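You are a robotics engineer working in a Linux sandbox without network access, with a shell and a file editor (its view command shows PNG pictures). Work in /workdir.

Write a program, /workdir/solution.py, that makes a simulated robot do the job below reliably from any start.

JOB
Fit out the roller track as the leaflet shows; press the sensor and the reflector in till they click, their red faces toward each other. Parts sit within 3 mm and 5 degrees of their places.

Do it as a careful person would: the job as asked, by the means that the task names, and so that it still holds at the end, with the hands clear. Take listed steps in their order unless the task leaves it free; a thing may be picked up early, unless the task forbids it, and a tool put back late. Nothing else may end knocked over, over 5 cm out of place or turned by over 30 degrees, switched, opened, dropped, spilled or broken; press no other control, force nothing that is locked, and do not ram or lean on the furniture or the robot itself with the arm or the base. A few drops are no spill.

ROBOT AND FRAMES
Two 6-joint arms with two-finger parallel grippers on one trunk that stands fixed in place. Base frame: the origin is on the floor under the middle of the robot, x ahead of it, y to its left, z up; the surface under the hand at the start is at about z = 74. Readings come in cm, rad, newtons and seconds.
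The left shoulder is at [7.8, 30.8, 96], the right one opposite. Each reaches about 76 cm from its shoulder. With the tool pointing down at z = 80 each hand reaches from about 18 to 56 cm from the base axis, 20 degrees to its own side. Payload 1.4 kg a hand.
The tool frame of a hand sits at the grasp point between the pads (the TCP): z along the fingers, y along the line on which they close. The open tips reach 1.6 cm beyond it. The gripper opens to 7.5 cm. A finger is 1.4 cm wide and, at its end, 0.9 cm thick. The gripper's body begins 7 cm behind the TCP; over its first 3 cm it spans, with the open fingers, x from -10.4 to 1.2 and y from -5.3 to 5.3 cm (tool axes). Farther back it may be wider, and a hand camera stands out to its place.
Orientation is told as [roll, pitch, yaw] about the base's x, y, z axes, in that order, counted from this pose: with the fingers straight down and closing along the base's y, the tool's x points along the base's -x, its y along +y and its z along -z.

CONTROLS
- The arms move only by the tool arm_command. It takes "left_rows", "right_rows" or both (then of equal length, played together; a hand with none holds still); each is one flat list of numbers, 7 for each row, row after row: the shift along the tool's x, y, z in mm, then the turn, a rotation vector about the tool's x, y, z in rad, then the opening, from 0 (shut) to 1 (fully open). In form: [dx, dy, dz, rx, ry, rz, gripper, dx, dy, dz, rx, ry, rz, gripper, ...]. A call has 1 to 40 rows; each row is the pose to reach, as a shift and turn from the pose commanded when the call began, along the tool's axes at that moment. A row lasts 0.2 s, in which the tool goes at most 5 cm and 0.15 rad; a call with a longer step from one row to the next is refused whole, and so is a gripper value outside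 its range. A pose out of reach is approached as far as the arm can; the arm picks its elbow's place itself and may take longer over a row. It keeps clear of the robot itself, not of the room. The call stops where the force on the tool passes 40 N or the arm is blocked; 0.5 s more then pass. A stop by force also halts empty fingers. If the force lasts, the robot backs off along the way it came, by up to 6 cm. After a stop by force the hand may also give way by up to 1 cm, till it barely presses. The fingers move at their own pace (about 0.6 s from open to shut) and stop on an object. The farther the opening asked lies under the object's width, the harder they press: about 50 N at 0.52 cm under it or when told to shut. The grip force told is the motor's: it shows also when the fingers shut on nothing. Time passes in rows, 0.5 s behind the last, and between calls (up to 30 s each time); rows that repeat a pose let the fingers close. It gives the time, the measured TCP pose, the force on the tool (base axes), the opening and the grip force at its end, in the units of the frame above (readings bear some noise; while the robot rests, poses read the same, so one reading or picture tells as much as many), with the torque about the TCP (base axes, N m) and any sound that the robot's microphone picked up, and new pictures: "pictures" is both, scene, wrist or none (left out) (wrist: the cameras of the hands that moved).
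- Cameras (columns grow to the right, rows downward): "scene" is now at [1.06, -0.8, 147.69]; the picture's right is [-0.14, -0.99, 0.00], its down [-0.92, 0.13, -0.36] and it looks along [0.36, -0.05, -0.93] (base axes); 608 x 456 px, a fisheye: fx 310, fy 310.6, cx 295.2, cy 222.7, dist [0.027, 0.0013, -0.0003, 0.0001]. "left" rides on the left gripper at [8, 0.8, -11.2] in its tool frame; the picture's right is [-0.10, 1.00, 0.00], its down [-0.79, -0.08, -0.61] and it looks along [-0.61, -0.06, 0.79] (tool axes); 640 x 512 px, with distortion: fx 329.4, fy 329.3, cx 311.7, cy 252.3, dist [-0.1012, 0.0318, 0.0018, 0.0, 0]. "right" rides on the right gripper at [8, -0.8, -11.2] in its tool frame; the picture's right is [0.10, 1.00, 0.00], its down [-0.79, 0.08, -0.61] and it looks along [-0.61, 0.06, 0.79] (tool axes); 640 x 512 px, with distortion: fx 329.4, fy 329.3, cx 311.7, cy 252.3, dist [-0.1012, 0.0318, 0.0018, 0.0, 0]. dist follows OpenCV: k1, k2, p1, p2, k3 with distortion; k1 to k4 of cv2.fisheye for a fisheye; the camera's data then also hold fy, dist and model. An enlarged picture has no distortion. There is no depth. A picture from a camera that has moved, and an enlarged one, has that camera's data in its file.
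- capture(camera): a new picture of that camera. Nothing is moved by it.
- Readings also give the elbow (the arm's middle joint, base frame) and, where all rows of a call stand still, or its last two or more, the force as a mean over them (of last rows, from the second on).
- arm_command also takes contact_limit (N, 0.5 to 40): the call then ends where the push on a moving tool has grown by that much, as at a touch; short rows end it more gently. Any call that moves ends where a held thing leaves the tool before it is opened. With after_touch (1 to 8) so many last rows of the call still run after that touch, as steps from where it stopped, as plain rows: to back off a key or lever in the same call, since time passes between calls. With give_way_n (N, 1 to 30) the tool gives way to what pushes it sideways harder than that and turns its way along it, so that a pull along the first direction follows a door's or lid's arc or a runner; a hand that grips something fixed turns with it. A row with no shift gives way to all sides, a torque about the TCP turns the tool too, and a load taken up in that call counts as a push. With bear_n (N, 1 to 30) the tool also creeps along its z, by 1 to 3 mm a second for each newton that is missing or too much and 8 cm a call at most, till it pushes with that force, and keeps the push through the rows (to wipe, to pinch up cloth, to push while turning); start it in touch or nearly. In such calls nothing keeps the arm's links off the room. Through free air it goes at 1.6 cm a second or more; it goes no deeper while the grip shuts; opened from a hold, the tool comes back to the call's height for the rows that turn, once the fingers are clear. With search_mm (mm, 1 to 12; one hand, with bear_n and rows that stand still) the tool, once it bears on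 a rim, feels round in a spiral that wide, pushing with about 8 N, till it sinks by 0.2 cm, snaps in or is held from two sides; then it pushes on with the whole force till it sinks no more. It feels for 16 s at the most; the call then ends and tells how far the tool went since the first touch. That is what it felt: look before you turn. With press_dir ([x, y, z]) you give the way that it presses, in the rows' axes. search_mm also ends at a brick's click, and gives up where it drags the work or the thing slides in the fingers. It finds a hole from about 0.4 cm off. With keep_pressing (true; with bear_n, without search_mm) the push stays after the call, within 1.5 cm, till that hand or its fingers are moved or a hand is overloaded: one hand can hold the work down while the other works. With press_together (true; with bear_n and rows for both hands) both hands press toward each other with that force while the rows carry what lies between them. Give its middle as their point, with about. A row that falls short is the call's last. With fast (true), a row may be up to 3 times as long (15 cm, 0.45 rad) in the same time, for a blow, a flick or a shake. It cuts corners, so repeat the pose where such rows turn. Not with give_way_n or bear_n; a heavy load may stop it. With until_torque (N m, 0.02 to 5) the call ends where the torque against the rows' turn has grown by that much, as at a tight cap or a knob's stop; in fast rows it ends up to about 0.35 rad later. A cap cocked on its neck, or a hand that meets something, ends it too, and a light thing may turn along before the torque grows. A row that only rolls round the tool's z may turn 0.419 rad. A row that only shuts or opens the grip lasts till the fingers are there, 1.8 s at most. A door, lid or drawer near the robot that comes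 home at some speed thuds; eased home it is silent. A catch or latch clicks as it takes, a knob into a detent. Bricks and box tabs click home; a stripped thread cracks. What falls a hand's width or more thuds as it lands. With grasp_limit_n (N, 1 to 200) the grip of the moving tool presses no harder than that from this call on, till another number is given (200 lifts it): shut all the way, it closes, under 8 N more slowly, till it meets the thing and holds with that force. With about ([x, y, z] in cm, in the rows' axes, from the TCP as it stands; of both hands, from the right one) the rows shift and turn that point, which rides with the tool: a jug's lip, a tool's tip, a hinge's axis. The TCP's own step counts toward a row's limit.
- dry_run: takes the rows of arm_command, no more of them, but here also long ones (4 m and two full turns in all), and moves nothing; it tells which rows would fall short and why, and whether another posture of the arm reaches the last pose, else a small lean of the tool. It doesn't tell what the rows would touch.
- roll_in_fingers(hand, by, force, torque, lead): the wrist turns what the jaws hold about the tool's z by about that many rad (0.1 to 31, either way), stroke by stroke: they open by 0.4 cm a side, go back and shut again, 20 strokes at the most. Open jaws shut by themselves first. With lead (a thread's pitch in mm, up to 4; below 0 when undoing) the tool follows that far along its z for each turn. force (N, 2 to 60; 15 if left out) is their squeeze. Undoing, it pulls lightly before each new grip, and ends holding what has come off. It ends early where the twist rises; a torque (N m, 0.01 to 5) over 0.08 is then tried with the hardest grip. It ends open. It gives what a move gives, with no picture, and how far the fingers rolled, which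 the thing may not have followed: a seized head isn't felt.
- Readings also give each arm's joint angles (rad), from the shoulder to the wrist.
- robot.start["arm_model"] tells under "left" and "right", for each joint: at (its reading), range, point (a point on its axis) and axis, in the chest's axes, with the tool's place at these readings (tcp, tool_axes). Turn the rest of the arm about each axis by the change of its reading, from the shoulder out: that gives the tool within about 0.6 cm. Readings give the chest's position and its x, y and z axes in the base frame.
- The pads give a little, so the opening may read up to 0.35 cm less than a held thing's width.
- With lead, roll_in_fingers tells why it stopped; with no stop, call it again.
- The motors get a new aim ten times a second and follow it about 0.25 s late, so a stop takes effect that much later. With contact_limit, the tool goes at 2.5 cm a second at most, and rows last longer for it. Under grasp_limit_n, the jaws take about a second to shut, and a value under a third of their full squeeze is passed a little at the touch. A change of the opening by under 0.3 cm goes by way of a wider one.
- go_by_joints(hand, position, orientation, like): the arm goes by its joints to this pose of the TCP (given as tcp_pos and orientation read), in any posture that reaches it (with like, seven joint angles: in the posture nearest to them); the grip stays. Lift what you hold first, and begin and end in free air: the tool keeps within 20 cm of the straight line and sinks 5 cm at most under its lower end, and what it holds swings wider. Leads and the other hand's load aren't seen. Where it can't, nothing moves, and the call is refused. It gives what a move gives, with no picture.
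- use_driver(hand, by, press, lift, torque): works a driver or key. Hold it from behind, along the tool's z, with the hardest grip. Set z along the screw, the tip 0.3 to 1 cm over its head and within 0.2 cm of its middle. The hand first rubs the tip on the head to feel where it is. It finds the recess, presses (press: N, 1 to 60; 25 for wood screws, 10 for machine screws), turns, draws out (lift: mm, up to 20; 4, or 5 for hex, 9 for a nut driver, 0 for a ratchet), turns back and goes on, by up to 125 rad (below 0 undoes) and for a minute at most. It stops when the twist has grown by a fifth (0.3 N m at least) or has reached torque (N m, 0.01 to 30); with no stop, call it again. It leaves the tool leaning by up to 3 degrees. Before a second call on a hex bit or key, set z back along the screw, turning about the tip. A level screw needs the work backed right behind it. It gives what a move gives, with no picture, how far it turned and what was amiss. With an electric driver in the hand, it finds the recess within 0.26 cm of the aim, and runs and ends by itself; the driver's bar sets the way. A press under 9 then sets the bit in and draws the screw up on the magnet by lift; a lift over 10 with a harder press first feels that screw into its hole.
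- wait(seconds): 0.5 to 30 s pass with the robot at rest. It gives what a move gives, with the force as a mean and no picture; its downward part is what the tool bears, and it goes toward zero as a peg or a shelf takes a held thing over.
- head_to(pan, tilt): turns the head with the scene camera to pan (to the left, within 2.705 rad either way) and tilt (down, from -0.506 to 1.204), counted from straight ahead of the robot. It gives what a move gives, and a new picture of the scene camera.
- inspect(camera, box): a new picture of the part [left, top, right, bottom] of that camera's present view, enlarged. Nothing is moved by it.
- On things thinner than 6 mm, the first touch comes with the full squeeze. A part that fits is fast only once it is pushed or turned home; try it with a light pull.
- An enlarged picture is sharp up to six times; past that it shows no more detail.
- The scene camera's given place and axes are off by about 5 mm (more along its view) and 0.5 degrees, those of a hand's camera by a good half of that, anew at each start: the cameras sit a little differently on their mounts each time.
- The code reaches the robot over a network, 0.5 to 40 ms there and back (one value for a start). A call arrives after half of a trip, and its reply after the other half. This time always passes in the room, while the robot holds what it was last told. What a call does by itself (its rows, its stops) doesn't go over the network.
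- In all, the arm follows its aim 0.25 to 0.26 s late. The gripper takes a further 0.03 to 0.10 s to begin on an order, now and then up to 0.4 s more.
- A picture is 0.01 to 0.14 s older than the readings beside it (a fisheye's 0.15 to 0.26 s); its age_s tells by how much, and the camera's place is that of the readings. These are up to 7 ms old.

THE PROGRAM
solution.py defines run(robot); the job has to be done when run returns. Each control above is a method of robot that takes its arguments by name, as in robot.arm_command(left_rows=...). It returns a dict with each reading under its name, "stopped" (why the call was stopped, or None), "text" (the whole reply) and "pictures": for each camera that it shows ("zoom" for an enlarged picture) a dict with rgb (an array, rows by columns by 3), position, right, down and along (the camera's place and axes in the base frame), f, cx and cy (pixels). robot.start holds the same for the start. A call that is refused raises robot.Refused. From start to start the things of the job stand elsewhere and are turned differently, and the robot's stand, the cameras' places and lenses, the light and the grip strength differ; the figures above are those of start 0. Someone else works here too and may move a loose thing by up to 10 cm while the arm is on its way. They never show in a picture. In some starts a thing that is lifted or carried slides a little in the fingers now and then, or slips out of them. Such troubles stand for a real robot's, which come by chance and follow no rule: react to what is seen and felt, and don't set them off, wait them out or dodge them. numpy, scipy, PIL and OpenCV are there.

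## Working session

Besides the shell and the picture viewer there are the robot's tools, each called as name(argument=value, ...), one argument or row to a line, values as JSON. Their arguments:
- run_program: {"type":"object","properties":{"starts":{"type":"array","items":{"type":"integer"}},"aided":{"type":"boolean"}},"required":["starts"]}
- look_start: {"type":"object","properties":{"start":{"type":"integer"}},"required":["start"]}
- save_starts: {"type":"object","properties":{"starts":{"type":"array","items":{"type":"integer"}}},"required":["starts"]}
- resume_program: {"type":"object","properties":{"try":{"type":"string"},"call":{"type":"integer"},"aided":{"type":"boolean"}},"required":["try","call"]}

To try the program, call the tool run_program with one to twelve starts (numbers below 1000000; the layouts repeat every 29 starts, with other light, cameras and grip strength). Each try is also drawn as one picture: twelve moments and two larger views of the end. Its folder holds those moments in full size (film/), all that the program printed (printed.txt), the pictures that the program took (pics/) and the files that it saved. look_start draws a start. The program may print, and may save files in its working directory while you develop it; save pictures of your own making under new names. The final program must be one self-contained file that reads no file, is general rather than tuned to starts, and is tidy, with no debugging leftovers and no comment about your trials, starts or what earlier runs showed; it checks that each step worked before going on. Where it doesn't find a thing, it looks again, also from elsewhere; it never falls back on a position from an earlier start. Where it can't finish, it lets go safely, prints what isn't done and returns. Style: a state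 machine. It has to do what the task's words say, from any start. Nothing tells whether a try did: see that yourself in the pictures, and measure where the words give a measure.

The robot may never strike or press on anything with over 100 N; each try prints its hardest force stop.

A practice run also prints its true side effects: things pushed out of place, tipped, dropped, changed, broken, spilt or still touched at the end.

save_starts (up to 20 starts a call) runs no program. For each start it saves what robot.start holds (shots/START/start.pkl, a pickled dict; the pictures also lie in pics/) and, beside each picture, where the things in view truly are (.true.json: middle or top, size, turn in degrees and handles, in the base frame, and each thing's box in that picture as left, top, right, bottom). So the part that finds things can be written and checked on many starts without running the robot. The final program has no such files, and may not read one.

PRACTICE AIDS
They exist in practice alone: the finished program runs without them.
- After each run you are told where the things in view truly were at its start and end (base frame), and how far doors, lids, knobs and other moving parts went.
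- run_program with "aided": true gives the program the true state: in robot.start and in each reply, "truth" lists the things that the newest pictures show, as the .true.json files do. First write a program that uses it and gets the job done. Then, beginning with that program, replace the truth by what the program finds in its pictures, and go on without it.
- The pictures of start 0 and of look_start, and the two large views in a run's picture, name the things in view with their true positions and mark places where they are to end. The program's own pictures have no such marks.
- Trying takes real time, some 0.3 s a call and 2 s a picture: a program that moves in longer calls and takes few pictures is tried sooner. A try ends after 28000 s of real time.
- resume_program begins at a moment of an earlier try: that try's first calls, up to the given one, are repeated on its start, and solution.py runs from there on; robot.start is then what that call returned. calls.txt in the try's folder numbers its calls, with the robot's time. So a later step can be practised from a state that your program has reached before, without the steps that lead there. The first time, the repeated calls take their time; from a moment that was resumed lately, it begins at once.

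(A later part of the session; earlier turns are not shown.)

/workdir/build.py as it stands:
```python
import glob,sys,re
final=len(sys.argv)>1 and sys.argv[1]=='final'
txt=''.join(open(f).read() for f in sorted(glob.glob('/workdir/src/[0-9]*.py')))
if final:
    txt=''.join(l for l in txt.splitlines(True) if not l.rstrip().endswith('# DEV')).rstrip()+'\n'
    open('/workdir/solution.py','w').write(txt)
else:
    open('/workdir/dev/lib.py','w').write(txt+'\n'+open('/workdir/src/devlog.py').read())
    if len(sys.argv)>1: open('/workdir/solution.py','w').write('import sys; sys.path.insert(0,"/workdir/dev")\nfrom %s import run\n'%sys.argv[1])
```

```bash
cd /workdir; cp -r src /tmp/src_ctx6; cat src/70_job.py
```

```text
# ----------------------------------------------------------------------------------- the job

HEAD_POSES = [(0.0, 1.0), (0.15, 0.9), (-0.15, 1.1)]
LOOKOUTS = [(8.5, 9), (8.5, -8), (10, -43), (-2.5, 8), (-2.5, -8), (-7, -28), (18, -28), (-7, 30), (18, 32), (5, 46), (-11, 0)]
SURE = 0.29
PROBES = [0.0, 0.0, 0.15, -0.15, 0.0, 0.3, -0.3]
ALONG_PADS = np.array([1, 0, 1, 0, 1, 0])


class GiveUp(Exception):
    """The job cannot be finished."""


class Job:
    """The state machine. Every state is a method that returns the next state."""

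    def __init__(self, robot):
        self.robot, self.head = robot, Head(robot)
        self.arms = [Arm(robot, side) for side in ("left", "right")]
        self.bench = self.planner = self.move = None
        self.hints, self.ghosts, self.fallen = [], [], set()
        self.setbacks = collections.Counter()

    def setback(self, what, most):
        """Count a thing that went wrong, and give up if it keeps happening."""
        self.setbacks[what] += 1
        if self.setbacks[what] > most:
            raise GiveUp(what)
        print(f"Setback: {what}.")
        LOG.text("SETBACK", what)  # DEV

    def allow(self, what, most):
        """Tells whether a precaution may be taken once more."""
        self.setbacks[what] += 1
        LOG.text("PRECAUTION", what)  # DEV
        return self.setbacks[what] <= most

    # ---- moving

    def carried(self, arm):
        return [] if arm.held is None else [self.move.part]

    def route(self, arm, joints):
        """Move an arm through free air to a posture. Tells whether it got there."""
        carried = self.carried(arm)
        load = place(arm.held, carried[0].kind.cloud[::3]) if carried else np.zeros((0, 3))
        legs = plan_route(arm, joints, self.bench.relief(*carried), load)
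        return legs is not None and all(arm.play(arm.path(leg, 0.7 if carried else 1.0)) for leg in legs)

    def park(self, arm):
        """Fold an arm away. Tells whether it is out of the way."""
        return np.abs(arm.joints - arm.PARKED).max() < 0.2 or self.route(arm, arm.PARKED) or self.route(arm, arm.PARKED)

    def travel(self, arm, tool):
        """Bring a hand to a pose, with the other arm out of the way. Tells whether it got there."""
        if not all(self.park(other) for other in self.arms if other is not arm):
            raise GiveUp("an arm cannot get out of the other's way")
        arm.trim = np.eye(4)
        joints, room = arm.solve(tool)
        return room > 0 and self.route(arm, joints)

    def tool_at_target(self):
        """The tool's pose that brings the held part to its target. A roller need not be spun for it.

        The camera judges worst how the part sits along the pads, so later attempts probe along them.
        """
        move, arm, frame = self.move, self.move.arm, self.move.target
        if move.part.kind.rolls:
            here = arm.tool @ arm.held
            frame = pose(frame[:3, 3], Rotation.align_vectors([frame[:3, 0]], [here[:3, 0]])[0].as_matrix() @ here[:3, :3])
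        return pose(PROBES[move.attempts % len(PROBES)] * np.cross(Z, arm.tool[:3, 1])) @ frame @ inverse(arm.held)

    # ---- seeing

    def look(self, arm, touching=False):
        """A view from the hand. The arm finds its own place from the fixtures that show in it."""
        view, carried = arm.look(), self.carried(arm)
        if not arm.sightings:
            arm.find_mount(view)
        view.block([arm.hand()] + [(arm.tool @ arm.held, part.kind.shape.solids) for part in carried] + self.bench.things(*carried))
        doubt = levered(1.5 * arm.doubt(), -arm.tool[:3, 3])
        found = fit_widely(view, FIXTURES, np.eye(4), doubt, *((4000, 5) if len(arm.sightings) < 4 else (600, 2)))
        LOG.fit("locate", view, FIXTURES, found)  # DEV
        view.anchored = found.edges > 0.42 and found.share > 0.04
        if view.anchored:
            tool = inverse(found.pose) @ arm.tool
            if not touching:
                arm.learn(tool, levered(found.covariance, tool[:3, 3]))
            arm.anchor(tool)
            view.camera = arm.tool @ arm.mount
        return view

    def look_at(self, point, *details):
        """The arm that has gone to look at a point and its view, or twice None."""
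        arm, tool = self.planner.viewpoint(point, *details)
        if arm:
            arm.opening = FULL_OPENING
        return (arm, self.look(arm)) if arm and self.travel(arm, tool) else (None, None)

    def measure(self, arm, view, part, seat=None, tries=2400):
        """Fit a part where it is believed to lie, or in a seat."""
        view.block([arm.hand()] + self.bench.blockers(part))
        beliefs = [(seat, spread(0.08, 0.5))] if seat is not None else []
        beliefs += self.bench.beliefs(part, view.eye)
        extra = 0 if view.anchored else levered(arm.doubt(), part.pose[:3, 3] - arm.tool[:3, 3])
        found = fit_part(view, part.kind, [(frame, doubt + extra) for frame, doubt in beliefs], tries)
        LOG.fit("part " + part.kind.name, view, part.kind.shape, found)  # DEV
        return found

    def measure_held(self, touching=False):
        """See how the part sits in the hand, and the hand over the track. Tells whether both showed."""
        move, arm, kind = self.move, self.move.arm, self.move.part.kind
        view = self.look(arm, touching).block([arm.hand()] + self.bench.blockers(move.part))
        firm, slid = spread([0.25, 0.06, 0.2], [0.8, 1.5, 0.8], arm.tool[:3, :3]), spread([0.7, 0.1, 0.5], [2, 11, 2], arm.tool[:3, :3])
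        beliefs = [(arm.tool @ held, levered(doubt, arm.tool[:3, :3] @ held[:3, 3])) for held, doubt in ((move.gripped, firm), (arm.held, slid))]
        found = fit_part(view, kind, beliefs, 3600)
        LOG.fit("held " + kind.name, view, kind.shape, found)  # DEV
        if found.merit > SURE:
            arm.held = inverse(arm.tool) @ found.pose
            if kind.offset(found.pose, kind.settled(beliefs[0][0])) > 0.5:
                move.gripped = arm.held
        return found.merit > SURE and (view.anchored or move.seat is None)

    def take_in(self, view):
        """Add the missing parts that a view shows. What only may be one is noted for a closer look."""
        for thorough in (False, True):
            self.bench.explain(view)
            kinds = [kind for kind in KINDS if self.bench.missing(kind) and not (thorough and kind in self.fallen)]
            found = [part for kind in kinds for part in self.bench.find(view, kind, thorough or kind in self.fallen)]
            for part in found:
                part.merit *= 0.7 ** sum(ghost.kind is part.kind and part.kind.offset(part.pose, ghost.pose) < 0.8 for ghost in self.ghosts)
            for part in distinct(found, 0.16):
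                if self.bench.missing(part.kind) and not any(part.overlaps(other) for other in self.bench.parts):
                    if part.merit > SURE * (1.25 if thorough else 1):
                        self.bench.parts.append(part)
                    else:
                        self.hints.append(part.middle)
        LOG.parts("survey", view, self.bench.parts)  # DEV

    def lose(self, part, what, most):
        """Forget a part that is not where it should be, and go to find it."""
        self.bench.parts.remove(part)
        self.hints = [part.middle]
        self.fallen.add(part.kind)
        self.setback(f"the {part.kind.name} {what}", most)
        return self.survey

    # ---- states: getting to know the bench

    def find_track(self):
        for arm in self.arms:
            arm.play(arm.path([arm.aim, arm.PARKED]))
        for pan, tilt in HEAD_POSES:
            self.head.base = np.eye(4)
            track = self.head.find_track(self.head.point(pan, tilt))
            leaflet = None if track is None else self.head.find_leaflet()
            if leaflet is not None:
                self.bench = Bench(leaflet)
                self.planner = Planner(self.bench, self.arms)
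                for arm in self.arms:
                    arm.base = inverse(track)
                return self.survey
        raise GiveUp("the track and its leaflet were not found")

    def survey(self):
        """Find the loose parts with the head's camera."""
        for arm in self.arms:
            self.park(arm)
        self.hints += [part.middle for part in self.bench.loose()]
        self.bench.parts[:] = [part for part in self.bench.parts if part.seat is not None]
        self.head.point(*HEAD_POSES[0])
        self.take_in(self.head.overview(self.bench.things()).block(self.bench.blockers()))
        return self.calibrate

    def calibrate(self):
        for arm in self.arms:
            toward = np.clip(arm.shoulder[1], -20, 20) / 20
            for x, y, z, yaw, pitch in ((-2, 12, 18, 0, 8), (-1, -6, 15, 45, 20), (0, 22, 15, -50, 0), (-3, 4, 14, -70, 12), (-4, 0, 20, 0, 15)):
                if len(arm.sightings) < 4:
                    at = np.array([x, y * toward, z])
                    heading = np.arctan2(*(at - arm.shoulder)[1::-1])
                    axes = turn(Z * heading) @ turn(-Y * pitch * DEG) @ turn(Z * yaw * toward * DEG) @ TOOL_DOWN
                    if self.travel(arm, pose(at, axes)):
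                        view = self.look(arm)
                        arm.tint = view.measure_tint(arm.tint) if view.anchored and not yaw else arm.tint
            if len(arm.sightings) < 2:
                raise GiveUp(f"the {arm.side} hand's camera does not find the track")
        return self.look_around

    def look_around(self):
        """Look with the hands' cameras for the parts that the head did not see."""
        lookouts, seen = [np.array([x, y, 1.5]) for x, y in LOOKOUTS], []
        while any(map(self.bench.missing, KINDS)) and lookouts and len(seen) < 18:
            point = self.hints.pop(0) if self.hints else lookouts.pop(0)
            if not any(np.linalg.norm(point - other) < 2.5 for other in seen + [part.middle for part in self.bench.loose()]):
                seen.append(point)
                arm, view = self.look_at(point)
                if arm:
                    self.take_in(view.block([arm.hand()] + self.bench.blockers()))
        self.hints = []
        return self.choose

    def tell_face(self):
        """Find out which side of the reflector is the red one."""
        part = self.bench.loose(REFLECTOR)[0]
        if not self.allow("look at the reflector", 8):
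            raise GiveUp("the reflector's red face does not show")
        if self.setbacks["look at the reflector"] == 4 and (move := self.planner.aside(part)):
            self.move = move
            return self.approach
        arm, view = self.look_at(part.middle + 0.4 * part.pose[:3, 2], part, part.pose[:3, 0])
        if arm:
            found = self.measure(arm, view, part)
            if found.merit < SURE / 2:
                return self.lose(part, "is not where it was seen", 4)
            part.pose = part.kind.settled(found.pose)
            part.tell_face(view)
        return self.choose

    # ---- states: moving one part

    def choose(self):
        kind = next((kind for kind in KINDS if self.bench.open_places(kind)), None)
        kind = next((kind for kind in KINDS if self.bench.open_places(kind) and kind not in LOG.skip), None)  # DEV
        if kind is None:
            return self.verify
        if not self.bench.loose(kind):
            self.setback(f"a {kind.name} is missing", 1)
            return self.survey
        self.move = self.planner.next_move(kind)
        if self.move is None:
            self.setback(f"no {kind.name} can be gripped", 1)
            return self.survey
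        if self.move.seat is not None and not self.move.part.face_known:
            return self.tell_face
        if not self.allow("moves", 45):
            raise GiveUp("too many moves were needed")
        LOG.move(self.move)  # DEV
        return self.approach

    def approach(self):
        """Hover over the part and see whether it and its neighbours lie as they did."""
        move, arm, part = self.move, self.move.arm, self.move.part
        arm.opening = move.width + 2 * move.gap
        if not any(self.travel(arm, move.over_source(height)) for height in (7, 5, 3.5)):
            self.planner.failed.append(move.over_source(0))
            self.setback(f"the hand does not get to the {part.kind.name}", 5)
            return self.choose
        view = self.look(arm)
        if not self.aim_at_part(view):
            return self.lose(part, "is not where it was seen", 6)
        for other in self.bench.loose():
            if other is not part and np.linalg.norm(other.middle - part.middle) < 12 + other.kind.radius:
                found = self.measure(arm, view, other, tries=600)
                if found.merit > 1.3 * SURE and found.share > 0.7 and view.anchored:
                    other.pose = other.kind.settled(found.pose)
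                elif found.merit < 0.1 and found.share > 0.8 and self.allow("survey for a neighbour", 3):
                    return self.survey
        tools = (part.pose @ move.turn @ move.grip)[None]
        cost, room = grip_costs(arm, tools, np.array([move.width]), self.bench.relief(part), 1.0)
        if (np.isinf(cost[0]) or room[0] < min(move.gap, 0.5)) and self.allow(("new grip", part), 1):
            return self.choose
        move.gap = room[0] or move.gap
        return self.grasp

    def aim_at_part(self, view):
        """Set the move's source by a view from close by. Tells whether the part is there."""
        move, part = self.move, self.move.part
        found = self.measure(move.arm, view, part)
        if found.merit < SURE:
            self.ghosts.append(part)
            return False
        move.source = part.kind.settled(found.pose) @ move.turn
        if view.anchored:
            part.pose = part.kind.settled(found.pose)
            self.bench.rest(part, view.eye)
        return True

    def grasp(self):
        move, arm, part = self.move, self.move.arm, self.move.part
        arm.opening = move.width + 2 * move.gap
        arm.glide(move.over_source(3.0), 0.8)
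        before = move.source
        if not self.aim_at_part(self.look(arm)):
            return self.lose(part, "is not where it was seen", 6)
        if part.kind.offset(move.source, part.kind.settled(before)) > 0.8 and self.allow("look again", 6):
            return self.choose
        tool = move.over_source(0)
        arm.lower(move.over_source(1.2), 0.6, move.way)
        arm.lower(tool, 0.3, move.way)
        LOG.note("at grip", gap(tool, arm.tool))  # DEV
        if gap(tool, arm.tool)[2] > -0.3:
            arm.set_opening(0)
            if abs(arm.reading("width") + 0.12 - move.width) < 0.35:
                planned = inverse(move.grip)
                arm.held = move.gripped = nudged(planned, gap(inverse(arm.tool) @ move.source, planned) * ALONG_PADS)
                part.seat = None
                return self.carry
            arm.set_opening(move.width + 2 * move.gap)
        arm.shift(np.r_[4.5 * move.way, 0, 0, 0])
        self.planner.failed.append(tool)
        self.setback(f"the grip on the {part.kind.name} missed", 6)
        return self.choose

    def carry(self):
        move, arm = self.move, self.move.arm
        arm.glide(raised(arm.tool, 2.5), 0.4)
        if not any(self.travel(arm, raised(move.target @ inverse(arm.held), max(move.entry, 0.5) + height)) for height in (2.0, 1.2, 0.5)):
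            raise GiveUp(f"there is no way to carry the {move.part.kind.name}")
        return self.align

    def align(self):
        """Bring the part to just above where it goes in."""
        move, arm = self.move, self.move.arm
        for height, stride in ((0.9, 0.45), (0.1, 0.2)):
            if not self.measure_held():
                self.setback(f"the {move.part.kind.name} is hard to see in the hand", 8)
            over = raised(self.tool_at_target(), move.entry + height)
            LOG.note("align", gap(over, arm.tool))  # DEV
            if gap(over, arm.tool)[2] > -2 * stride:
                arm.glide(raised(over, 2.5 * stride), 0.3)
            arm.lower(over, stride)
        LOG.note("at entry", gap(over, arm.tool))  # DEV
        return self.insert if move.entry else self.set_down

    def set_down(self):
        self.move.arm.lower(raised(self.tool_at_target(), -0.25), 0.2)
        return self.release

    def insert(self):
        """Lower the part. If it lands on the rim, rub it round there lightly."""
        move, arm, kind = self.move, self.move.arm, self.move.part.kind
        tool, arm.heard = self.tool_at_target(), ""
        for radius in (None, 0.35, 0.55):
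            if radius and gap(tool, arm.tool)[2] < -0.3 and "snap" not in arm.heard:
                arm.rise(-arm.lag()[2] - 0.3, 0.3)
                arm.wiggle(radius)
            arm.lower(tool, 0.3)
            LOG.note("inserted", gap(tool, arm.tool))  # DEV
        if "snap" in arm.heard:
            return self.release
        arm.lower(raised(tool, -0.25), 0.3)
        seen = self.measure_held(touching=True)
        LOG.note("seen", gap(move.target, arm.tool @ arm.held))  # DEV
        if kind.offset(arm.tool @ arm.held, move.target) < 0.6 * move.entry or (not seen and gap(tool, arm.tool)[2] > -0.3):
            return self.press if kind.clicks and move.seat is not None else self.release
        return self.back_out

    def press(self):
        """Push harder step by step, till the part clicks."""
        arm = self.move.arm
        for stage in range(7):
            if "snap" in arm.heard:
                return self.release
            if stage == 4:
                arm.wiggle(0.15, turns=2)
            arm.rise(-0.6, 0.15)
        pressed = arm.tool
        arm.rise(-arm.lag()[2] + 1.4, 0.3)
        LOG.note("pulled", gap(arm.tool, pressed))  # DEV
        fast = "snap" in arm.heard or gap(arm.tool, pressed)[2] < 0.7
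        return self.release if fast else self.back_out

    def back_out(self):
        move, arm = self.move, self.move.arm
        height = move.entry + 1.8 + gap(move.target, arm.tool @ arm.held)[2]
        arm.shift(np.r_[-arm.lag()[:2] * 0.7, height - arm.lag()[2], 0, 0, 0], 0.4)
        move.attempts += 1
        self.setback(f"the {move.part.kind.name} did not go in", 16)
        return self.align

    def release(self):
        move, arm, part = self.move, self.move.arm, self.move.part
        arm.shift(-0.8 * arm.lag(), 0.3)
        part.pose, arm.held = part.kind.settled(move.target), None
        arm.set_opening(move.width + 2 * move.release_gap)
        arm.glide(raised(arm.tool, 5.5), 0.45)
        return self.check

    def check(self):
        """See whether the part has stayed where it was put."""
        move, arm, part = self.move, self.move.arm, self.move.part
        view = self.look(arm)
        expected = part.pose if move.entry else None
        found = self.measure(arm, view, part, expected)
        if found.merit < SURE:
            arm, view = self.look_at(part.middle, part)
            found = self.measure(arm, view, part, expected) if arm else found
        fast = part.kind.clicks and move.seat is not None
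        if found.merit < SURE and not fast:
            return self.lose(part, "is not where it was put", 4)
        LOG.note("placed", gap(part.pose, part.kind.settled(found.pose)))  # DEV
        if move.seat is not None and (fast or part.kind.offset(found.pose, move.seat) < 0.5):
            part.pose, part.seat = move.seat, move.seat
            return self.choose
        if view.anchored:
            part.pose = part.kind.settled(found.pose)
        if move.seat is not None:
            self.setback(f"the {part.kind.name} does not sit right", 6)
        return self.choose

    def recover(self):
        self.move.part.pose = pose(np.r_[self.move.arm.tool[:2, 3], 3.0])
        return self.lose(self.move.part, "slipped out of the fingers", 4)

    # ---- states: ending

    def verify(self):
        """With the hands clear, see that everything still sits in its place."""
        for arm in self.arms:
            self.park(arm)
        self.head.point(*HEAD_POSES[0])
        overview = self.head.overview(self.bench.things())
        for part in [part for part in self.bench.parts if part.seat is not None and not part.kind.clicks]:
            found = fit(overview.block(self.bench.blockers(part)), part.kind.shape, part.pose, spread(0.15, 1.5), (4, 3, 2, 2))
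            LOG.fit("verify " + part.kind.name, overview, part.kind.shape, found)  # DEV
            if found.merit < 0.2 or part.kind.offset(found.pose, part.seat) > 0.5:
                arm, view = self.look_at(part.middle, part)
                if arm and self.measure(arm, view, part, part.seat).merit < 0.1:
                    return self.lose(part, "has left its place", 2)
        return self.finish

    def give_up(self):
        """Put a held part back where it was taken from."""
        for arm in self.arms:
            if arm.held is not None:
                tool, arm.trim = self.move.source @ inverse(arm.held), np.eye(4)
                if not self.travel(arm, raised(tool, 2.0)):
                    tool = raised(arm.tool, -arm.tool[2, 3])
                arm.lower(tool, 0.6)
                arm.held = None
                arm.set_opening(self.move.width + 2 * self.move.gap)
                arm.rise(5.0)
        return self.finish

    def finish(self):
        if self.bench:
            for arm in self.arms:
                self.park(arm)
        counts = [(len(self.bench.open_places(kind) if self.bench else kind.places), kind.name) for kind in KINDS]
        undone = ", ".join(f"{count} x {name}" for count, name in counts if count)
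        print(f"Not fitted: {undone}." if undone else "The roller track is fitted out.")

    def work(self, state):
        while state:
            LOG.state(self, state)  # DEV
            try:
                state = state()
            except Dropped:
                state = self.finish if state == self.give_up else self.recover
            except (GiveUp, self.robot.Refused) as reason:
                print(f"Giving up: {reason}.")
                LOG.text("GIVE UP", reason)  # DEV
                state = None if state == self.finish else self.finish if state == self.give_up else self.give_up


def run(robot):
    job = Job(robot)
    job.work(job.find_track)
```

```bash
cd /workdir; cat src/60_plan.py
```

```text
# ---------------------------------------------------------------------------------- planning

# How far each finger stands off a part, the margins asked beside and under it, and the cost.
ROOMS = ((0.12, 0.1, 0.0, 9.0), (0.25, 0.2, 0.17, 3.0), (0.5, 0.2, 0.17, 1.5), (0.8, 0.2, 0.17, 0.3), (1.3, 0.2, 0.17, 0.0))
DETOUR = 4.0


def posture_costs(arm, tools, relief):
    """What it costs to have the hand's body at each pose; infinite where it cannot be."""
    costs = np.full(len(tools), np.inf)
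    live = (tools[:, 2, 2] < -0.4) & (np.linalg.norm(tools[:, :2, 3] - arm.shoulder[:2], axis=1) < 75)
    live[live] = relief.clearance(tools[live], BODY_POINTS, 0.5) > 0.3
    if live.any():
        room = np.minimum(arm.solve(tools[live])[1], arm.solve(raised(tools[live], 3.0))[1])
        crowding = sum(ramp(relief.clearance(tools[live], BODY_POINTS, margin), margin + 0.5, 0) for margin in (1.0, 2.0))
        costs[live] = np.where(room > 0.02, 5 * ramp(room, 0.4, 0.03) ** 2 + 1.5 * crowding, np.inf)
    return costs


def grip_costs(arm, tools, widths, relief, weight):
    """What it costs to have the fingers round a part at each pose, and how far they may stand off."""
    costs, gaps = np.full(len(tools), np.inf), np.zeros(len(tools))
    for width in np.unique(widths):
        free = widths == width
        for room, beside, under, cost in ROOMS:
            free[free] = relief.clearance(tools[free], finger_points(width + 2 * room), beside) > under
            costs[free], gaps[free] = weight * cost, room
        free, fins = (widths == width) & (gaps > 0), finger_points(width + 1.0)
        costs[free] += 1.5 * (relief.clearance(tools[free], fins[fins[:, 2] < 0], 0.5) < 0.4)
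        costs[free] += 1.8 * ramp(relief.clearance(tools[free], fins, 0.5), 0.4, 0.1)
    costs[gaps > 0] += posture_costs(arm, tools[gaps > 0], relief)
    return costs, gaps


class Move:
    """One arm takes a part from `source` to `target`; these are poses of the part.

    `grip` is the tool's pose in the part's frame, `seat` the place in the track, if it goes to one.
    `entry` is how deep it goes into a seat or a berth.
    """

    def __init__(self, arm, part, cost, pick, gap, target, release_gap, goal):
        self.arm, self.part, self.cost, kind = arm, part, cost, part.kind
        self.turn, self.grip, self.width = kind.turns[pick[0]], kind.grips[pick[1]], kind.widths[pick[1]]
        self.source, self.gap, self.target, self.release_gap = part.pose @ self.turn, gap, target, release_gap
        self.seat = goal if among(goal, kind.places) else None
        self.entry = kind.entry if among(goal, kind.places + list(kind.berths)) else 0.0
        self.gripped, self.attempts = None, 0

    @property
    def way(self):
        """The side from which the hand comes."""
        return self.source[:3, 2] if self.part.kind.rolls else Z

    def over_source(self, height):
        return pose(self.way * height) @ self.source @ self.grip


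def among(frame, frames):
    return any(frame is other for other in frames)


def cheapest(moves):
    return min((move for move in moves if move), key=lambda move: move.cost, default=None)


class Planner:
    """Decides which part goes where next, by which arm and in which grip."""

    def __init__(self, bench, arms):
        self.bench, self.arms, self.failed, self.sights = bench, arms, [], []

    def move(self, arm, part, start, goals, relief, bound=np.inf):
        """The arm's easiest move of a part to one of the goals (pairs of cost and pose), if under the bound."""
        kind, best = part.kind, None
        ends = (np.array([frame for _, frame in goals])[:, None] @ kind.twins).reshape(-1, 4, 4)
        extras = np.repeat([cost for cost, _ in goals], len(kind.twins))
        weight = 1.0 if kind.clicks and not among(goals[0][1], kind.places) else 0.4
        for batch in np.split(kind.picks, [n for n in (200, 600, 1600, 4000, 9000) if n < len(kind.picks)]):
            turns, grips = batch.T
            if kind.pick_costs[turns[0], grips[0]] + extras.min() >= bound:
                break
            tools = start @ kind.turns[turns] @ kind.grips[grips]
            costs, gaps = grip_costs(arm, tools, kind.widths[grips], relief, 1.0)
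            costs += kind.pick_costs[turns, grips]
            for tool in self.failed:
                costs += 4 * (np.linalg.norm(gap(tool, tools) * (1, 1, 1, 6, 6, 6), axis=1) < 1.5)
            order = np.argsort(costs)[:np.sum(costs + extras.min() < bound)]
            order = order[np.sort(np.unique(grips[order], return_index=True)[1])][:max(16, 600 // len(ends))]
            if len(order):
                tools = (ends[:, None] @ kind.grips[grips[order]]).reshape(-1, 4, 4)
                put_costs, put_gaps = grip_costs(arm, tools, np.tile(kind.widths[grips[order]], len(ends)), relief, weight)
                totals = put_costs + np.add.outer(extras, costs[order]).ravel()
                if totals.min() < bound:
                    end, pick = divmod(totals.argmin(), len(order))
                    bound, pick = totals.min(), order[pick]
                    best = Move(arm, part, bound, batch[pick], gaps[pick], ends[end], put_gaps[totals.argmin()], goals[end // len(kind.twins)][1])
        return best

    def direct(self, parts, places, *ignored):
        """The easiest move of one of the parts to one of the places, the first place preferred."""
        goals, reliefs = list(enumerate(places)), [self.bench.relief(part, *ignored) for part in parts]
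        for bound in (8.0, np.inf):
            best = None
            for (part, relief), arm in itertools.product(zip(parts, reliefs), self.arms):
                best = self.move(arm, part, part.pose, goals, relief, best.cost if best else bound) or best
            if best:
                return best
        return None

    def relay(self, parts, places):
        """A seated roller is moved on, to leave its place to one that cannot be brought so far."""
        seated = [other for other in self.bench.parts if other.kind is parts[0].kind and other.seat is not None]
        for move in sorted(filter(None, (self.direct([other], places) for other in seated)), key=lambda move: move.cost):
            if onward := self.direct(parts, [move.part.seat], move.part):
                move.cost += onward.cost + DETOUR / 2
                return move
        return None

    def grippers(self, part, *ignored):
        """The arms that can grip a part."""
        relief = self.bench.relief(part, *ignored)
        return [arm for arm in self.arms if self.move(arm, part, part.pose, [(0, raised(part.pose, 0.0))], relief)]

    def free_spots(self, part, arm, relief):
        """Costs and poses for putting the part down on open, level bench beside the track."""
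        kind, ranked = part.kind, []
        spots = lattice(span(BENCH_X[0] + 7, 26, 1.0), span(BENCH_Y[0] + 7, 50, 1.0), [0])
        spots = spots[(np.abs(spots[:, 0]) > 10) | (np.abs(spots[:, 1]) > 19.5)]
        spots[:, 2] = self.bench.fixed.under(spots)
        spots = spots[spots[:, 2] < 0.7]
        lying = max(kind.rests, key=lambda rest: rest[2] @ part.pose[2, :3])
        for rest, yaw in itertools.product([lying] + [kind.rests[0]] * (lying is not kind.rests[0]), span(0, 330, 30) * DEG):
            if yaw < np.pi or len(kind.twins) == 1:
                frames = kind.lying(turn(Z * yaw) @ rest, spots)
                points = place(frames, kind.cloud[::4])
                level = (np.abs(relief.under(points) - spots[:, 2:]).max(1) < 0.05) & (points[..., 0].min(1) > BENCH_X[0] + 2)
                crowding = np.array([relief.under(points, margin).max(1) - spots[:, 2] for margin in (0.6, 1.5, 3.0)])
                cost = (2 * ramp(crowding[1:], 0, 2.5).sum(0) + spots[:, 2] + np.linalg.norm(spots - part.middle, axis=1) / 30
                        + ((np.linalg.norm(spots[:, :2] - arm.shoulder[:2], axis=1) - 40) / 16) ** 2 + kind.rolls * abs(np.sin(yaw)))
                cost[~level | (crowding[0] > 0.05)] = np.inf
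                for rank in range(4):
                    if np.isfinite(cost.min()):
                        best = cost.argmin()
                        ranked.append((cost[best] + rank, cost[best], frames[best]))
                        cost[np.linalg.norm(spots - spots[best], axis=1) < 8] = np.inf
        return [entry[1:] for entry in sorted(ranked, key=lambda entry: entry[0])[:24]]

    def aside(self, part):
        """A move to a berth or a spot on the bench from which the part can be taken on to its place."""
        kind, relief, moves = part.kind, self.bench.relief(part), []
        later = Relief([(seat, other.shape.solids) for other in KINDS[2:KINDS.index(kind)] for seat in other.places], relief)
        places = [(0, seat) for seat in self.bench.open_places(kind) or kind.places]
        berths = [(-6.0, berth) for berth in kind.berths
                  if np.linalg.norm(gap(berth, part.pose)[:2]) > 1 and relief.clearance(berth, kind.cloud[kind.cloud[:, 2] > 0.3], 0.6) > 0]
        for arm in self.grippers(part):
            goals = []
            for cost, frame in berths + self.free_spots(part, arm, relief):
                onward = cheapest(self.move(other, part, frame, places, later, 9.0) for other in self.arms)
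                goals.append((cost + DETOUR + (onward.cost if onward else 15), frame))
            moves.append(goals and self.move(arm, part, part.pose, goals, relief))
        return cheapest(moves)

    def unblock(self, part):
        """A move that takes away what keeps the fingers from a part."""
        others = [other for other in self.bench.parts if other is not part and not (other.kind.clicks and other.seat is not None)]
        for other in sorted(others, key=lambda other: np.linalg.norm(other.middle - part.middle) - other.kind.radius)[:3]:
            if self.grippers(part, other) and (move := self.aside(other)):
                return move
        return None

    def next_move(self, kind):
        """The next move toward seating the parts of this kind. The track is cleared first."""
        places = self.bench.open_places(kind)
        inside = sorted((part for part in self.bench.loose() if part.in_track), key=lambda part: part.kind is kind)
        parts = inside or self.bench.loose(kind)
        if len(inside) > 1 or parts[0].kind is not kind:
            move = next(filter(None, map(self.aside, inside)), None)
        else:
            move = self.direct(parts, places)
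            if not move or move.cost > 9:
                move = cheapest([move, kind.rolls and self.relay(parts, places)] + [self.aside(part) for part in ([move.part] if move else parts)])
        return move or next(filter(None, map(self.unblock, parts)), None)

    def viewpoint(self, point, part=None, facing=np.zeros(3)):
        """An arm and a pose from which its camera sees a point: from above, from a new side and, if given, along a line."""
        relief, screen, options = self.bench.relief(), self.bench.relief(part), []
        earlier = np.reshape([sight for target, sight in self.sights if np.linalg.norm(target - point) < 2], (-1, 3))
        for arm in self.arms:
            heading = turn(Z * np.arctan2(*(point - arm.shoulder)[1::-1]))
            axes = [heading @ turn(-Y * lean) @ turn(Z * yaw) @ TOOL_DOWN for lean in span(-10, 40, 10) * DEG for yaw in span(-105, 105, 15) * DEG]
            tools = np.vstack([pose(point, axes) @ pose((ahead, 0, -12)) for ahead in (-2, 3, 8)])
            sights = unit((tools @ arm.mount)[:, :3, 3] - point)
            costs = posture_costs(arm, tools, relief) - 12 * sights[:, 2] - 12 * np.abs(sights @ facing)
            rays = point + sights[:, None] * span(1.2, 14, 0.25)[:, None]
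            costs += sum(5 * (screen.under(rays, margin) > rays[..., 2]).any(1) for margin in (0.1, 0.6))
            costs += 4 * ramp(sights @ earlier.T, 0.9, 1).sum(1)
            costs[relief.clearance(tools, finger_points(FULL_OPENING), 2.0) < 2.5] = np.inf
            options.append((costs.min(), arm, tools[costs.argmin()], sights[costs.argmin()]))
        cost, arm, tool, sight = min(options, key=lambda option: option[0])
        self.sights.append((point, sight))
        return (arm, tool) if np.isfinite(cost) else (None, None)


def escape(arm, joints, points, relief):
    """Postures that lead from this one up into free air, and their clearances.

    After the first bit, the way bends aside from what is tall and from the edge of the arm's reach.
    """
    steps = np.vstack([[1.5 * Z]] + [ring(rise * Z, radius, count=8) for rise in (1.5, 0) for radius in (0.8, 1.8)])
    postures, clearances = [joints], [relief.clearance(arm.tool_at(joints), points, 2.0)]
    while clearances[-1] < 11 and len(postures) < 16:
        tools = pose(steps) @ arm.tool_at(postures[-1])
        tried, room = arm.solve(tools)
        touch, near, wide = (np.minimum(relief.clearance(tools, points, margin), 11) for margin in (0.3, 1.0, 2.0))
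        merit = touch + near + wide - np.linalg.norm(steps[:, :2], axis=1) * (1.5 + 3 * (touch[0] < 2))
        merit[(room < 0.02) | (touch < min(touch[0], 0.3))] = -np.inf
        if np.isinf(merit.max()):
            break
        postures.append(tried[merit.argmax()])
        clearances.append(wide[merit.argmax()])
    return postures, np.array(clearances)


def crossings(arm, start, end):
    """Ways from one posture to another: direct, drawn in toward the shoulder, and with the arm folded."""
    direct = np.linspace(start, end, 7)
    yield list(direct)
    for pull, picks in itertools.product((3, 6, 10, 14, 19), ([0, 1, 2, 3, 4, 5, 6], [0, 0, 2, 3, 4, 6, 6])):
        tools = arm.tool_at(direct[picks])
        inward = unit((arm.shoulder - tools[:, :3, 3]) * (1, 1, 0)) * np.array([0, 0.9, 1, 1, 1, 0.9, 0])[:, None]
        postures, room = arm.solve(pose(pull * inward) @ tools)
        if room[1:-1].min() > 0.02:
            yield list(postures)
    for folded in (0.5, 1):
        middle = direct[3].copy()
        middle[1:5] += folded * (arm.PARKED - middle)[1:5]
        yield [start, middle, end]


def plan_route(arm, goal, relief, load):
    """Legs (lists of postures) from here to the goal: up, across and down. None if there is no way.

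    A load is kept low and over the bench.
    """
    points = np.vstack([finger_points(round(max(arm.opening, arm.reading("width")), 1))[::2], BODY_POINTS, load])
    routes, escapes = [], [escape(arm, joints, points, relief) for joints in (arm.aim, goal)]
    for height in (2.5, 4.5, 7.0, 10.5):
        up, down = (postures[:1 + np.argmax(np.minimum(clearances, height))] for postures, clearances in escapes)
        for across in crossings(arm, up[-1], down[-1]):
            tools = arm.tool_at(subdivided(across, 42 // (len(across) - 1)))
            if relief.clearance(tools, points, 2.0).min() > 1.8:
                cost = tools[:, 2, 3].mean() + len(load[:1]) * 10 * ramp(tools[:, 0, 3], BENCH_X[0] + 8, BENCH_X[0]).max()
                routes.append((cost, [leg for leg in (up, across, down[::-1]) if len(leg) > 1]))
                break
    return min(routes, key=lambda route: route[0])[1] if routes else None
```

```bash
cd /workdir; python build.py go && cat solution.py && cat dev/lg.sh && cat src/50_bench.py
```

```text
import sys; sys.path.insert(0,"/workdir/dev")
from go import run
#!/bin/bash
# lg.sh RUNDIRPREFIX : short summary of logs
for d in $(ls -d /workdir/runs/$1 2>/dev/null || ls -d /workdir/runs/$1*); do echo "### $(basename $d) $(grep '^==' $d/log.txt | tail -1)"; awk '
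/MOVE/{m=$0; sub(/^ +MOVE /,"",m); shown=0; k=0; split(m,a," cost "); split(a[2],b," "); if (b[1]>8 || m~/ASIDE/) {print m; shown=1}}
/SETBACK|PRECAUTION|GIVE UP|left the tool|stopped|thud|Error|Traceback|File "/{ if(!shown){print m; shown=1} s=$0; sub(/<lib.*/,"",s); print "     L" NR ":" substr(s,1,170)}
' $d/log.txt; done
# ------------------------------------------------------------------------ parts and the bench


class Kind:
    """A sort of part. Its frame has the world's axes when it sits in its place.

    entry: how far above its place it is just clear of the track. twins: turns that leave the part
    as it is. holds: ways to grip it, each (tool x, width, pad points with their costs, depths);
    a pad point lies `depth` beyond the TCP. berths: its poses in the holder strip.
    """

    def __init__(self, name, shape, paint, places, entry, twins, holds, berths=()):
        self.name, self.shape, self.paint, self.entry = name, shape, paint, entry
        self.places, self.berths = [pose(at) for at in places], berths
        self.twins = pose(axes=turn(np.array(twins) * DEG))
        self.rolls, self.clicks = name.endswith("roller"), name in ("sensor", "reflector")
        self.body = shape.solids[0].corners
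        self.middle = self.body.mean(0)
        self.radius = np.linalg.norm(shape.corners - self.middle, axis=1).max()
        self.cloud = shape.points[::max(1, len(shape.points) // 300)]
        self.rests = [np.eye(3)] if self.rolls else self.stable_attitudes()
        self.grips, self.widths, grip_costs = (np.array(column) for column in zip(*self.list_grips(holds)))
        # A pick is a turn of the part's frame and a grip. A roller may be taken from any side.
        spins = np.array([0, -7, 7, -14, 14, -20, 20, -26, 26, -32, 32] if self.rolls else [0])
        self.turns = (self.twins[:, None] @ pose(axes=turn(np.outer(spins * DEG, X)))).reshape(-1, 4, 4)
        self.pick_costs = np.add.outer(np.tile((spins / 8) ** 2, len(twins)), grip_costs)
        self.picks = np.transpose(np.unravel_index(np.argsort(self.pick_costs, axis=None), self.pick_costs.shape))

    def stable_attitudes(self):
        """The ways it can lie on a level surface; the first is upright."""
        hull, rests = ConvexHull(self.shape.corners), [np.eye(3)]
        for plane in hull.equations[np.argsort(hull.equations[:, 3] + hull.equations[:, :3] @ self.middle)[::-1]]:
            down, height = plane[:3], -(plane[:3] @ self.middle + plane[3])
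            known = max(-(rest @ twin[:3, :3] @ down)[2] for rest in rests for twin in self.twins) > 0.99
            if not known and height < 2.5 and (hull.equations @ np.r_[self.middle + height * down, 1]).max() < 1e-6:
                rests.append(Rotation.align_vectors([-Z], [down])[0].as_matrix())
        return rests

    def list_grips(self, holds):
        for forward, width, pads, depths in holds:
            upright = np.c_[forward, np.cross(-Z, forward), -Z]
            for (rank, pad), depth, pitch in itertools.product(pads, depths, span(-60, 60, 7.5) * DEG):
                grip = pose(pad, upright @ turn(Y * pitch)) @ pose(-Z * depth)
                bite = (TIP - depth) * np.cos(pitch) + 0.65 * abs(np.sin(pitch))
                if bite > 0.05 and not self.shape.holds(place(grip, finger_points(width + 0.3) + 0.35 * Z)).any():
                    yield grip, width, rank + 7 * max(0.85 - bite, 0) ** 2 + 0.8 * (depth - depths[0]) + (pitch / 0.52) ** 2

    def settled(self, frame):
        """The twin of a pose that has the part's z uppermost."""
        if self.rolls:
            side = unit(np.cross(Z, frame[:3, 0]))
            return pose(frame[:3, 3], np.c_[frame[:3, 0], side, np.cross(frame[:3, 0], side)])
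        return max(frame @ self.twins, key=lambda twin: round(twin[2, 2], 3))

    def offset(self, frame, goal):
        """How far the farthest corner of the part is from where it would be at the goal."""
        misses = place(self.settled(frame) @ self.twins, self.body) - place(goal, self.body)
        return np.linalg.norm(misses, axis=-1).max(1).min()

    def level(self, frame):
        """The nearest attitude in which the part rests on a level surface."""
        ups = np.array([rest[2] for rest in self.rests]) @ self.twins[:, :3, :3] @ frame[:3, :3].T
        up = max(ups.reshape(-1, 3), key=lambda up: up[2])
        return Rotation.align_vectors([Z], [up])[0].as_matrix() @ frame[:3, :3]

    def lying(self, attitude, spots):
        """Poses with this attitude and the part's middle over spots on its support."""
        lift = -place(pose(axes=attitude), self.shape.corners)[:, 2].min()
        return pose(spots + Z * lift - attitude @ self.middle * (1, 1, 0), attitude)


TIP = 1.65
FINGER_STEPS = [((0.55, TIP), (-0.65, 0.7), 0.88), ((-1.2, 0.55), (-3.15, 0.85), 1.0),
                ((-2.95, -1.2), (-5.05, 0.85), 1.8), ((-4.7, -2.95), (-7.87, 0.85), 2.2), ((-7.0, -4.7), (-10.4, 0.85), 2.2)]


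@functools.lru_cache(maxsize=None)
def finger_points(width):
    """Points on the edges of the space that the fingers take up, in the tool frame."""
    rows = []
    for (top, bottom), ends, thickness in FINGER_STEPS:
        sides, step = np.array([0, thickness]) + width / 2, 0.45 - 0.2 * min(bottom, 0)
        rows += [lattice(span(*ends, step), sides, [bottom]), lattice(ends, span(*sides, step), [bottom]),
                 lattice(ends, sides, span(top, bottom, step))]
    points = np.unique(np.vstack(rows).round(3), axis=0)
    return np.vstack([points, points * (1, -1, 1)])


BODY_POINTS = np.vstack([lattice(span(-10.4, 1.2, 1.5), span(-5.3, 5.3, 1.5), [-7.0]),
                         lattice([-10.4, -6.5, -2.6, 1.2], span(-5.3, 5.3, 1.8), [-8.5, -10.0]),
                         lattice(span(6.2, 9.8, 1.2), span(-2.4, 2.4, 1.6), [-10.3, -12.0, -14.0]),
                         lattice(span(1.0, 5.0, 1.4), [-2.0, 0.0, 2.0], [-11.5])]
                        + [ring((-4.4, 0, z), 3.8, count=12) for z in span(-11, -23, 2)])

HALF_TURNS = [(0, 0, 0), (0, 0, 180), (0, 180, 0), (180, 0, 0)]
ROLLER_HOLDS = [(-X, 2.2, [(0.8 * abs(x), (x, 0, 0)) for x in span(-3.3, 3.3, 0.83)], (0.8, 0.95, 1.1, 1.25, 1.4, 1.55, 1.75))]
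ROLLER_PLACES = [(0, y, 4.47) for y in NOTCHES]
BRAKE = Kind("brake roller", roller_shape("red"), "red", [ROLLER_PLACES[k] for k in (5, 2)], 1.35, HALF_TURNS[:2], ROLLER_HOLDS)
STEEL = Kind("steel roller", roller_shape("steel"), "steel", [ROLLER_PLACES[k] for k in (6, 4, 3, 1, 0)], 1.35, HALF_TURNS[:2], ROLLER_HOLDS)
GUIDE = Kind("side guide", guide_shape(), "yellow", [(x, 1.3, RAIL_TOP + 0.9) for x in (5.2, -5.2)], 1.2, HALF_TURNS,
             [(-Y, 1.6, [(0, (0, -3.2, 0)), (0.2, (0, -4.2, 0)), (0.8, (0, -5.4, 0)), (2.5, (0, -7, 0))], (1.05, 1.2, 1.35, 1.6))])
STOP = Kind("end stop", stop_shape(), "orange", [(0, STOP_SLOT, 5.75)], 2.75, HALF_TURNS[:2],
            [(-X, 0.8, [(0.5 * abs(x), (x, 0, 1.6)) for x in (0, -1.5, 1.5, -3, 3)], (0.0, 0.7, 1.3))])
SENSOR = Kind("sensor", sensor_shape(), "blue", [(-SOCKET_X, SOCKET_Y, POST_TOP)], 1.05, HALF_TURNS[:1],
              [(way, 1.95, [(2.5 * abs(x) + 2 * (z - 2) ** 2, x * way + z * Z) for x in (0, -0.55, 0.55) for z in (2.0, 2.4, 2.8)], (0.6, 0.9, 1.2, 1.5))
               for way in (X, -X, Y, -Y)], [pose(SENSOR_HOLDER, turn(Z * yaw * DEG)) for yaw in (0, 90, 180, 270)])
REFLECTOR = Kind("reflector", reflector_shape(), "white", [(SOCKET_X, SOCKET_Y, POST_TOP)], 1.0, HALF_TURNS[:1],
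                 [(way, width, [(2 * abs(x) + 2 * (z - 2.5) ** 2, x * way + z * Z) for x in shifts for z in (2.5, 3.2)], (0.3, 0.7, 1.15, 1.5, 1.8))
                  for way, width, shifts in ((X, 2.96, [0]), (-X, 2.96, [0]), (Y, 1.05, [0, -0.9, 0.9]), (-Y, 1.05, [0, -0.9, 0.9]))],
                 [pose(REFLECTOR_HOLDER, turn(Z * yaw * DEG)) for yaw in (0, 180)])
KINDS = [BRAKE, STEEL, GUIDE, STOP, SENSOR, REFLECTOR]


class Part:
    """A part on the bench. `seat` is its place in the track, once it sits there."""

    def __init__(self, kind, frame, merit):
        self.kind, self.pose, self.merit, self.seat = kind, kind.settled(frame), merit, None
        self.face_known = kind is not REFLECTOR

    @property
    def middle(self):
        return place(self.pose, self.kind.middle[None])[0]

    @property
    def thing(self):
        return self.pose, self.kind.shape.solids

    @property
    def in_track(self):
        x, y, _ = place(self.pose, self.kind.cloud).T
        return bool(((np.abs(x) < 5.3) & (np.abs(y) < 15.3)).any())

    def overlaps(self, other):
        cores = [place(inverse(b.pose) @ a.pose, (a.kind.cloud + a.kind.middle) / 2) for a, b in ((self, other), (other, self))]
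        return other.kind.shape.holds(cores[0]).mean() + self.kind.shape.holds(cores[1]).mean() > 0.05

    def tell_face(self, view):
        """The reflector's front and back have one outline; see which of them is red."""
        both = self.pose @ pose(axes=turn([0 * Z, np.pi * Z]))
        scores = [paint_match(view, self.kind.shape, frame) for frame in both]
        if not self.face_known and abs(scores[0] - scores[1]) > 0.14:
            self.pose, self.face_known = both[np.argmax(scores)], True


class Relief:
    """The height of everything on the bench, on a grid."""

    CELL, ORIGIN, SIZE = 0.1, np.array([-36.0, -76.0]), (860, 1570)

    def __init__(self, things, under=None):
        self.heights = np.zeros(self.SIZE, np.float32) if under is None else under.heights.copy()
        self.grown = {0: self.heights}
        for frame, solids in things:
            for solid in solids:
                cells = (place(frame, solid.corners)[:, :2] - self.ORIGIN) / self.CELL
                (a, b), (c, d) = np.clip([np.floor(cells.min(0)), np.ceil(cells.max(0)) + 1], 0, self.SIZE).astype(int)
                points = lattice(np.arange(a, c), np.arange(b, d), [0])[:, :2] * self.CELL + self.ORIGIN
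                normals = solid.normals @ frame[:3, :3].T
                rise = np.where(np.abs(normals[:, 2]) < 1e-6, 1e-6, normals[:, 2])
                levels = (normals @ frame[:3, 3] - solid.offsets + 0.01 - points @ normals[:, :2].T) / rise
                top, bottom = levels[:, rise > 0].min(1), levels[:, rise < 0].max(1)
                window = self.heights[a:c, b:d]
                np.maximum(window, np.where(top > bottom, top, 0).reshape(window.shape), out=window)

    def widened(self, margin):
        """The greatest height within about `margin` around each cell."""
        if margin not in self.grown:
            cells = round(margin / self.CELL)
            square = round(0.4 * cells)
            heights = cv2.dilate(self.heights, np.ones((2 * square + 1,) * 2, np.uint8))
            self.grown[margin] = cv2.dilate(heights, cv2.getStructuringElement(cv2.MORPH_CROSS, (3, 3)), iterations=cells - square)
        return self.grown[margin]

    def under(self, points, margin=0.0):
        return sample(self.widened(margin), ((points[..., :2] - self.ORIGIN) / self.CELL)[..., ::-1], cv2.INTER_NEAREST)

    def clearance(self, frames, points, margin):
        """For each frame, the least height of its points over the relief."""
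        if not frames.size:
            return np.zeros(0)
        rows = (pose(np.r_[-self.ORIGIN, 0]) @ frames.reshape(-1, 4, 4) / self.CELL).astype(np.float32)
        x, y, z = (rows[:, k].copy() @ np.c_[points, np.ones(len(points))].T.astype(np.float32) for k in range(3))
        return (z * self.CELL - cv2.remap(self.widened(margin), y, x, cv2.INTER_NEAREST)).min(1).reshape(frames.shape[:-2])


class Bench:
    """What is known to stand on the bench."""

    def __init__(self, leaflet):
        self.parts = []
        self.leaflet = leaflet
        self.fixed = Relief([(np.eye(4), FIXTURES.solids + PALLET + NEXT_BENCH), (leaflet, LEAFLET_BULK)])

    def loose(self, kind=None):
        return [part for part in self.parts if part.seat is None and kind in (None, part.kind)]

    def open_places(self, kind):
        return [goal for goal in kind.places if not any(goal is part.seat for part in self.parts)]

    def missing(self, kind):
        return len(kind.places) - sum(part.kind is kind for part in self.parts)

    def things(self, *but):
        return [part.thing for part in self.parts if part not in but]

    def blockers(self, *but):
        return self.things(*but) + [(np.eye(4), TRACK_BULK), (self.leaflet, LEAFLET.solids)]

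    def relief(self, *but):
        return Relief(self.things(*but), self.fixed)

    def explain(self, view):
        shapes = [(np.eye(4), FIXTURES), (np.eye(4), BENCH_TOP), (self.leaflet, LEAFLET)]
        return view.explain(shapes, [place(self.leaflet, LEAFLET.corners), PALLET[0].corners])

    def supports(self, view, fallen):
        """The spots in view on which a part may lie. One that has fallen may also lie on the rollers."""
        spots = lattice(span(BENCH_X[0] + 0.5, BENCH_X[1], 0.3), span(BENCH_Y[0] + 0.5, BENCH_Y[1], 0.3), [0])
        spots = spots[view.shows(spots + Z, slack=np.inf)]
        heights = self.fixed.under(spots, 0.4)
        spots[:, 2] = np.where((heights > 0.9) & (np.abs(spots[:, 1]) > 20) & (spots[:, 1] < 50), 0.6, heights)
        if not fallen:
            return spots[heights < 1.9]
        on_top = spots[(np.abs(spots[:, 0]) < 6) & (np.abs(spots[:, 1]) < 16)] * (1, 1, 0) + Z * (RAIL_TOP - 0.3)
        return np.vstack([spots[heights < 1.9], on_top])

    def find(self, view, kind, fallen=False):
        """All that looks like a part of this kind in the view, the likeliest first."""
        circle = 2 * np.pi / (1 + (len(kind.twins) > 1 and not (fallen and kind is STOP)))
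        yaws = turn(np.outer(span(0, circle, min(0.26, 0.55 / kind.radius))[:-1], Z))
        painted = np.maximum(view.paint(kind.paint), view.paint("glass") * kind.clicks)
        spots, found = self.supports(view, fallen), []
        for rest in kind.rests if fallen else kind.rests[:1]:
            heights = place(kind.lying(rest, np.zeros(3)), kind.body)[:, 2]
            likely = spots[sample(painted, view.project(spots + Z * heights.max())[0]) > 0.65]
            for start in search(view, kind.shape, likely + Z * heights.mean(), yaws @ rest, 8 + 5 * len(kind.places), kind.middle):
                result = fit(view, kind.shape, start, resting_spread(kind, start, 0.4, 5, fallen), (5, 4, 3, 2, 2))
                found.append(Part(kind, result.pose, result.merit))
        found = distinct(found, 0.07)[:3 + len(kind.places)]
        for part in found:
            result = fit_either(view, kind.shape, self.beliefs(part, view.eye), 800)
            part.pose, part.merit = kind.settled(result.pose), result.merit
            part.tell_face(view)
            self.rest(part, view.eye)
        return distinct(found, 0.1)

    def beliefs(self, part, eye):
        """How a part may lie: level on what is under it, if that is flat, or else askew."""
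        kind, sight = part.kind, eye - part.middle
        attitude = kind.level(part.pose)
        level = pose(part.middle - attitude @ kind.middle, attitude)
        points = place(level, np.vstack([kind.shape.corners, kind.shape.points]))
        soles = points[points[:, 2] < points[:, 2].min() + 0.05]
        beliefs = [(part.pose, resting_spread(kind, part.pose, 0.4, 4, askew=True))]
        for height in np.unique(self.fixed.under(soles).round(1))[::-1]:
            rise = height - soles[0, 2]
            if abs(rise) < 0.75 and np.mean(self.fixed.under(soles + sight / sight[2] * rise) > height - 0.1) > 0.45:
                return [(pose(sight / sight[2] * rise) @ level, spread([0.4, 0.4, 0.06], [0.5, 0.5, 4]))] + beliefs
        return beliefs

    def rest(self, part, eye):
        """If the part seems a little in or over its support, move it along the line of sight."""
        points = place(part.pose, np.vstack([part.kind.shape.corners, part.kind.shape.points]))
        depths = self.fixed.under(points) - points[:, 2]
        depth, sight = depths[depths < 0.35].max(initial=-1), eye - part.middle
        if depth > -0.25:
            part.pose = pose(sight / sight[2] * depth) @ part.pose


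def fit_part(view, kind, beliefs, tries=2400):
    """Fit a part from close by.

    The reflector's white turns dark in the hand's shadow. A guide's long edges fit anywhere along it, so its holes are sought.
    """
    view.least_paint = 0.7 * (kind is REFLECTOR)
    found = fit_either(view, kind.shape, beliefs, tries)
    if kind is GUIDE:
        slides = np.outer(span(-10.5, 10.5, 0.1), found.pose[:3, 1])
        top, darkness = 0.9 * np.sign(local(found.pose, view.eye)[2]), 0
        for y in (-10, 10):
            core, rim = (place(found.pose, ring((0, y, top), radius, count=8)) + slides[:, None] for radius in (0.15, 0.55))
            inside, outside = (sample(view.tones, view.project(points)[0])[..., 0] for points in (core, rim))
            darkness += np.maximum(1 - inside.mean(1) / (outside.min(1) + 1), 0) * view.shows(rim).all(1)
        if darkness.max() > darkness[len(slides) // 2] + 0.15:
            slid = fit_widely(view, kind.shape, pose(slides[darkness.argmax()]) @ found.pose, beliefs[0][1], tries)
            return slid if slid.merit > 0.9 * found.merit else found
    return found


def distinct(parts, least):
    """The parts with some merit, the likeliest first, without those that overlap a likelier one."""
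    kept = []
    for part in sorted(parts, key=lambda part: -part.merit * min(part.kind.radius, 5) ** 0.3):
        if part.merit > least and not any(part.overlaps(other) for other in kept):
            kept.append(part)
    return kept


def resting_spread(kind, frame, shift, degrees, askew=False):
    """The doubt about a part that rests on something, given the doubt about its place and heading."""
    slope, height = (8, 0.5) if askew else (4, 0.3) if kind.rolls else (1.5, 0.15)
    if kind.rolls:
        return spread([shift, shift, height], [1, slope, degrees], kind.settled(frame)[:3, :3])
    return spread([shift, shift, height], [slope, slope, degrees])
```

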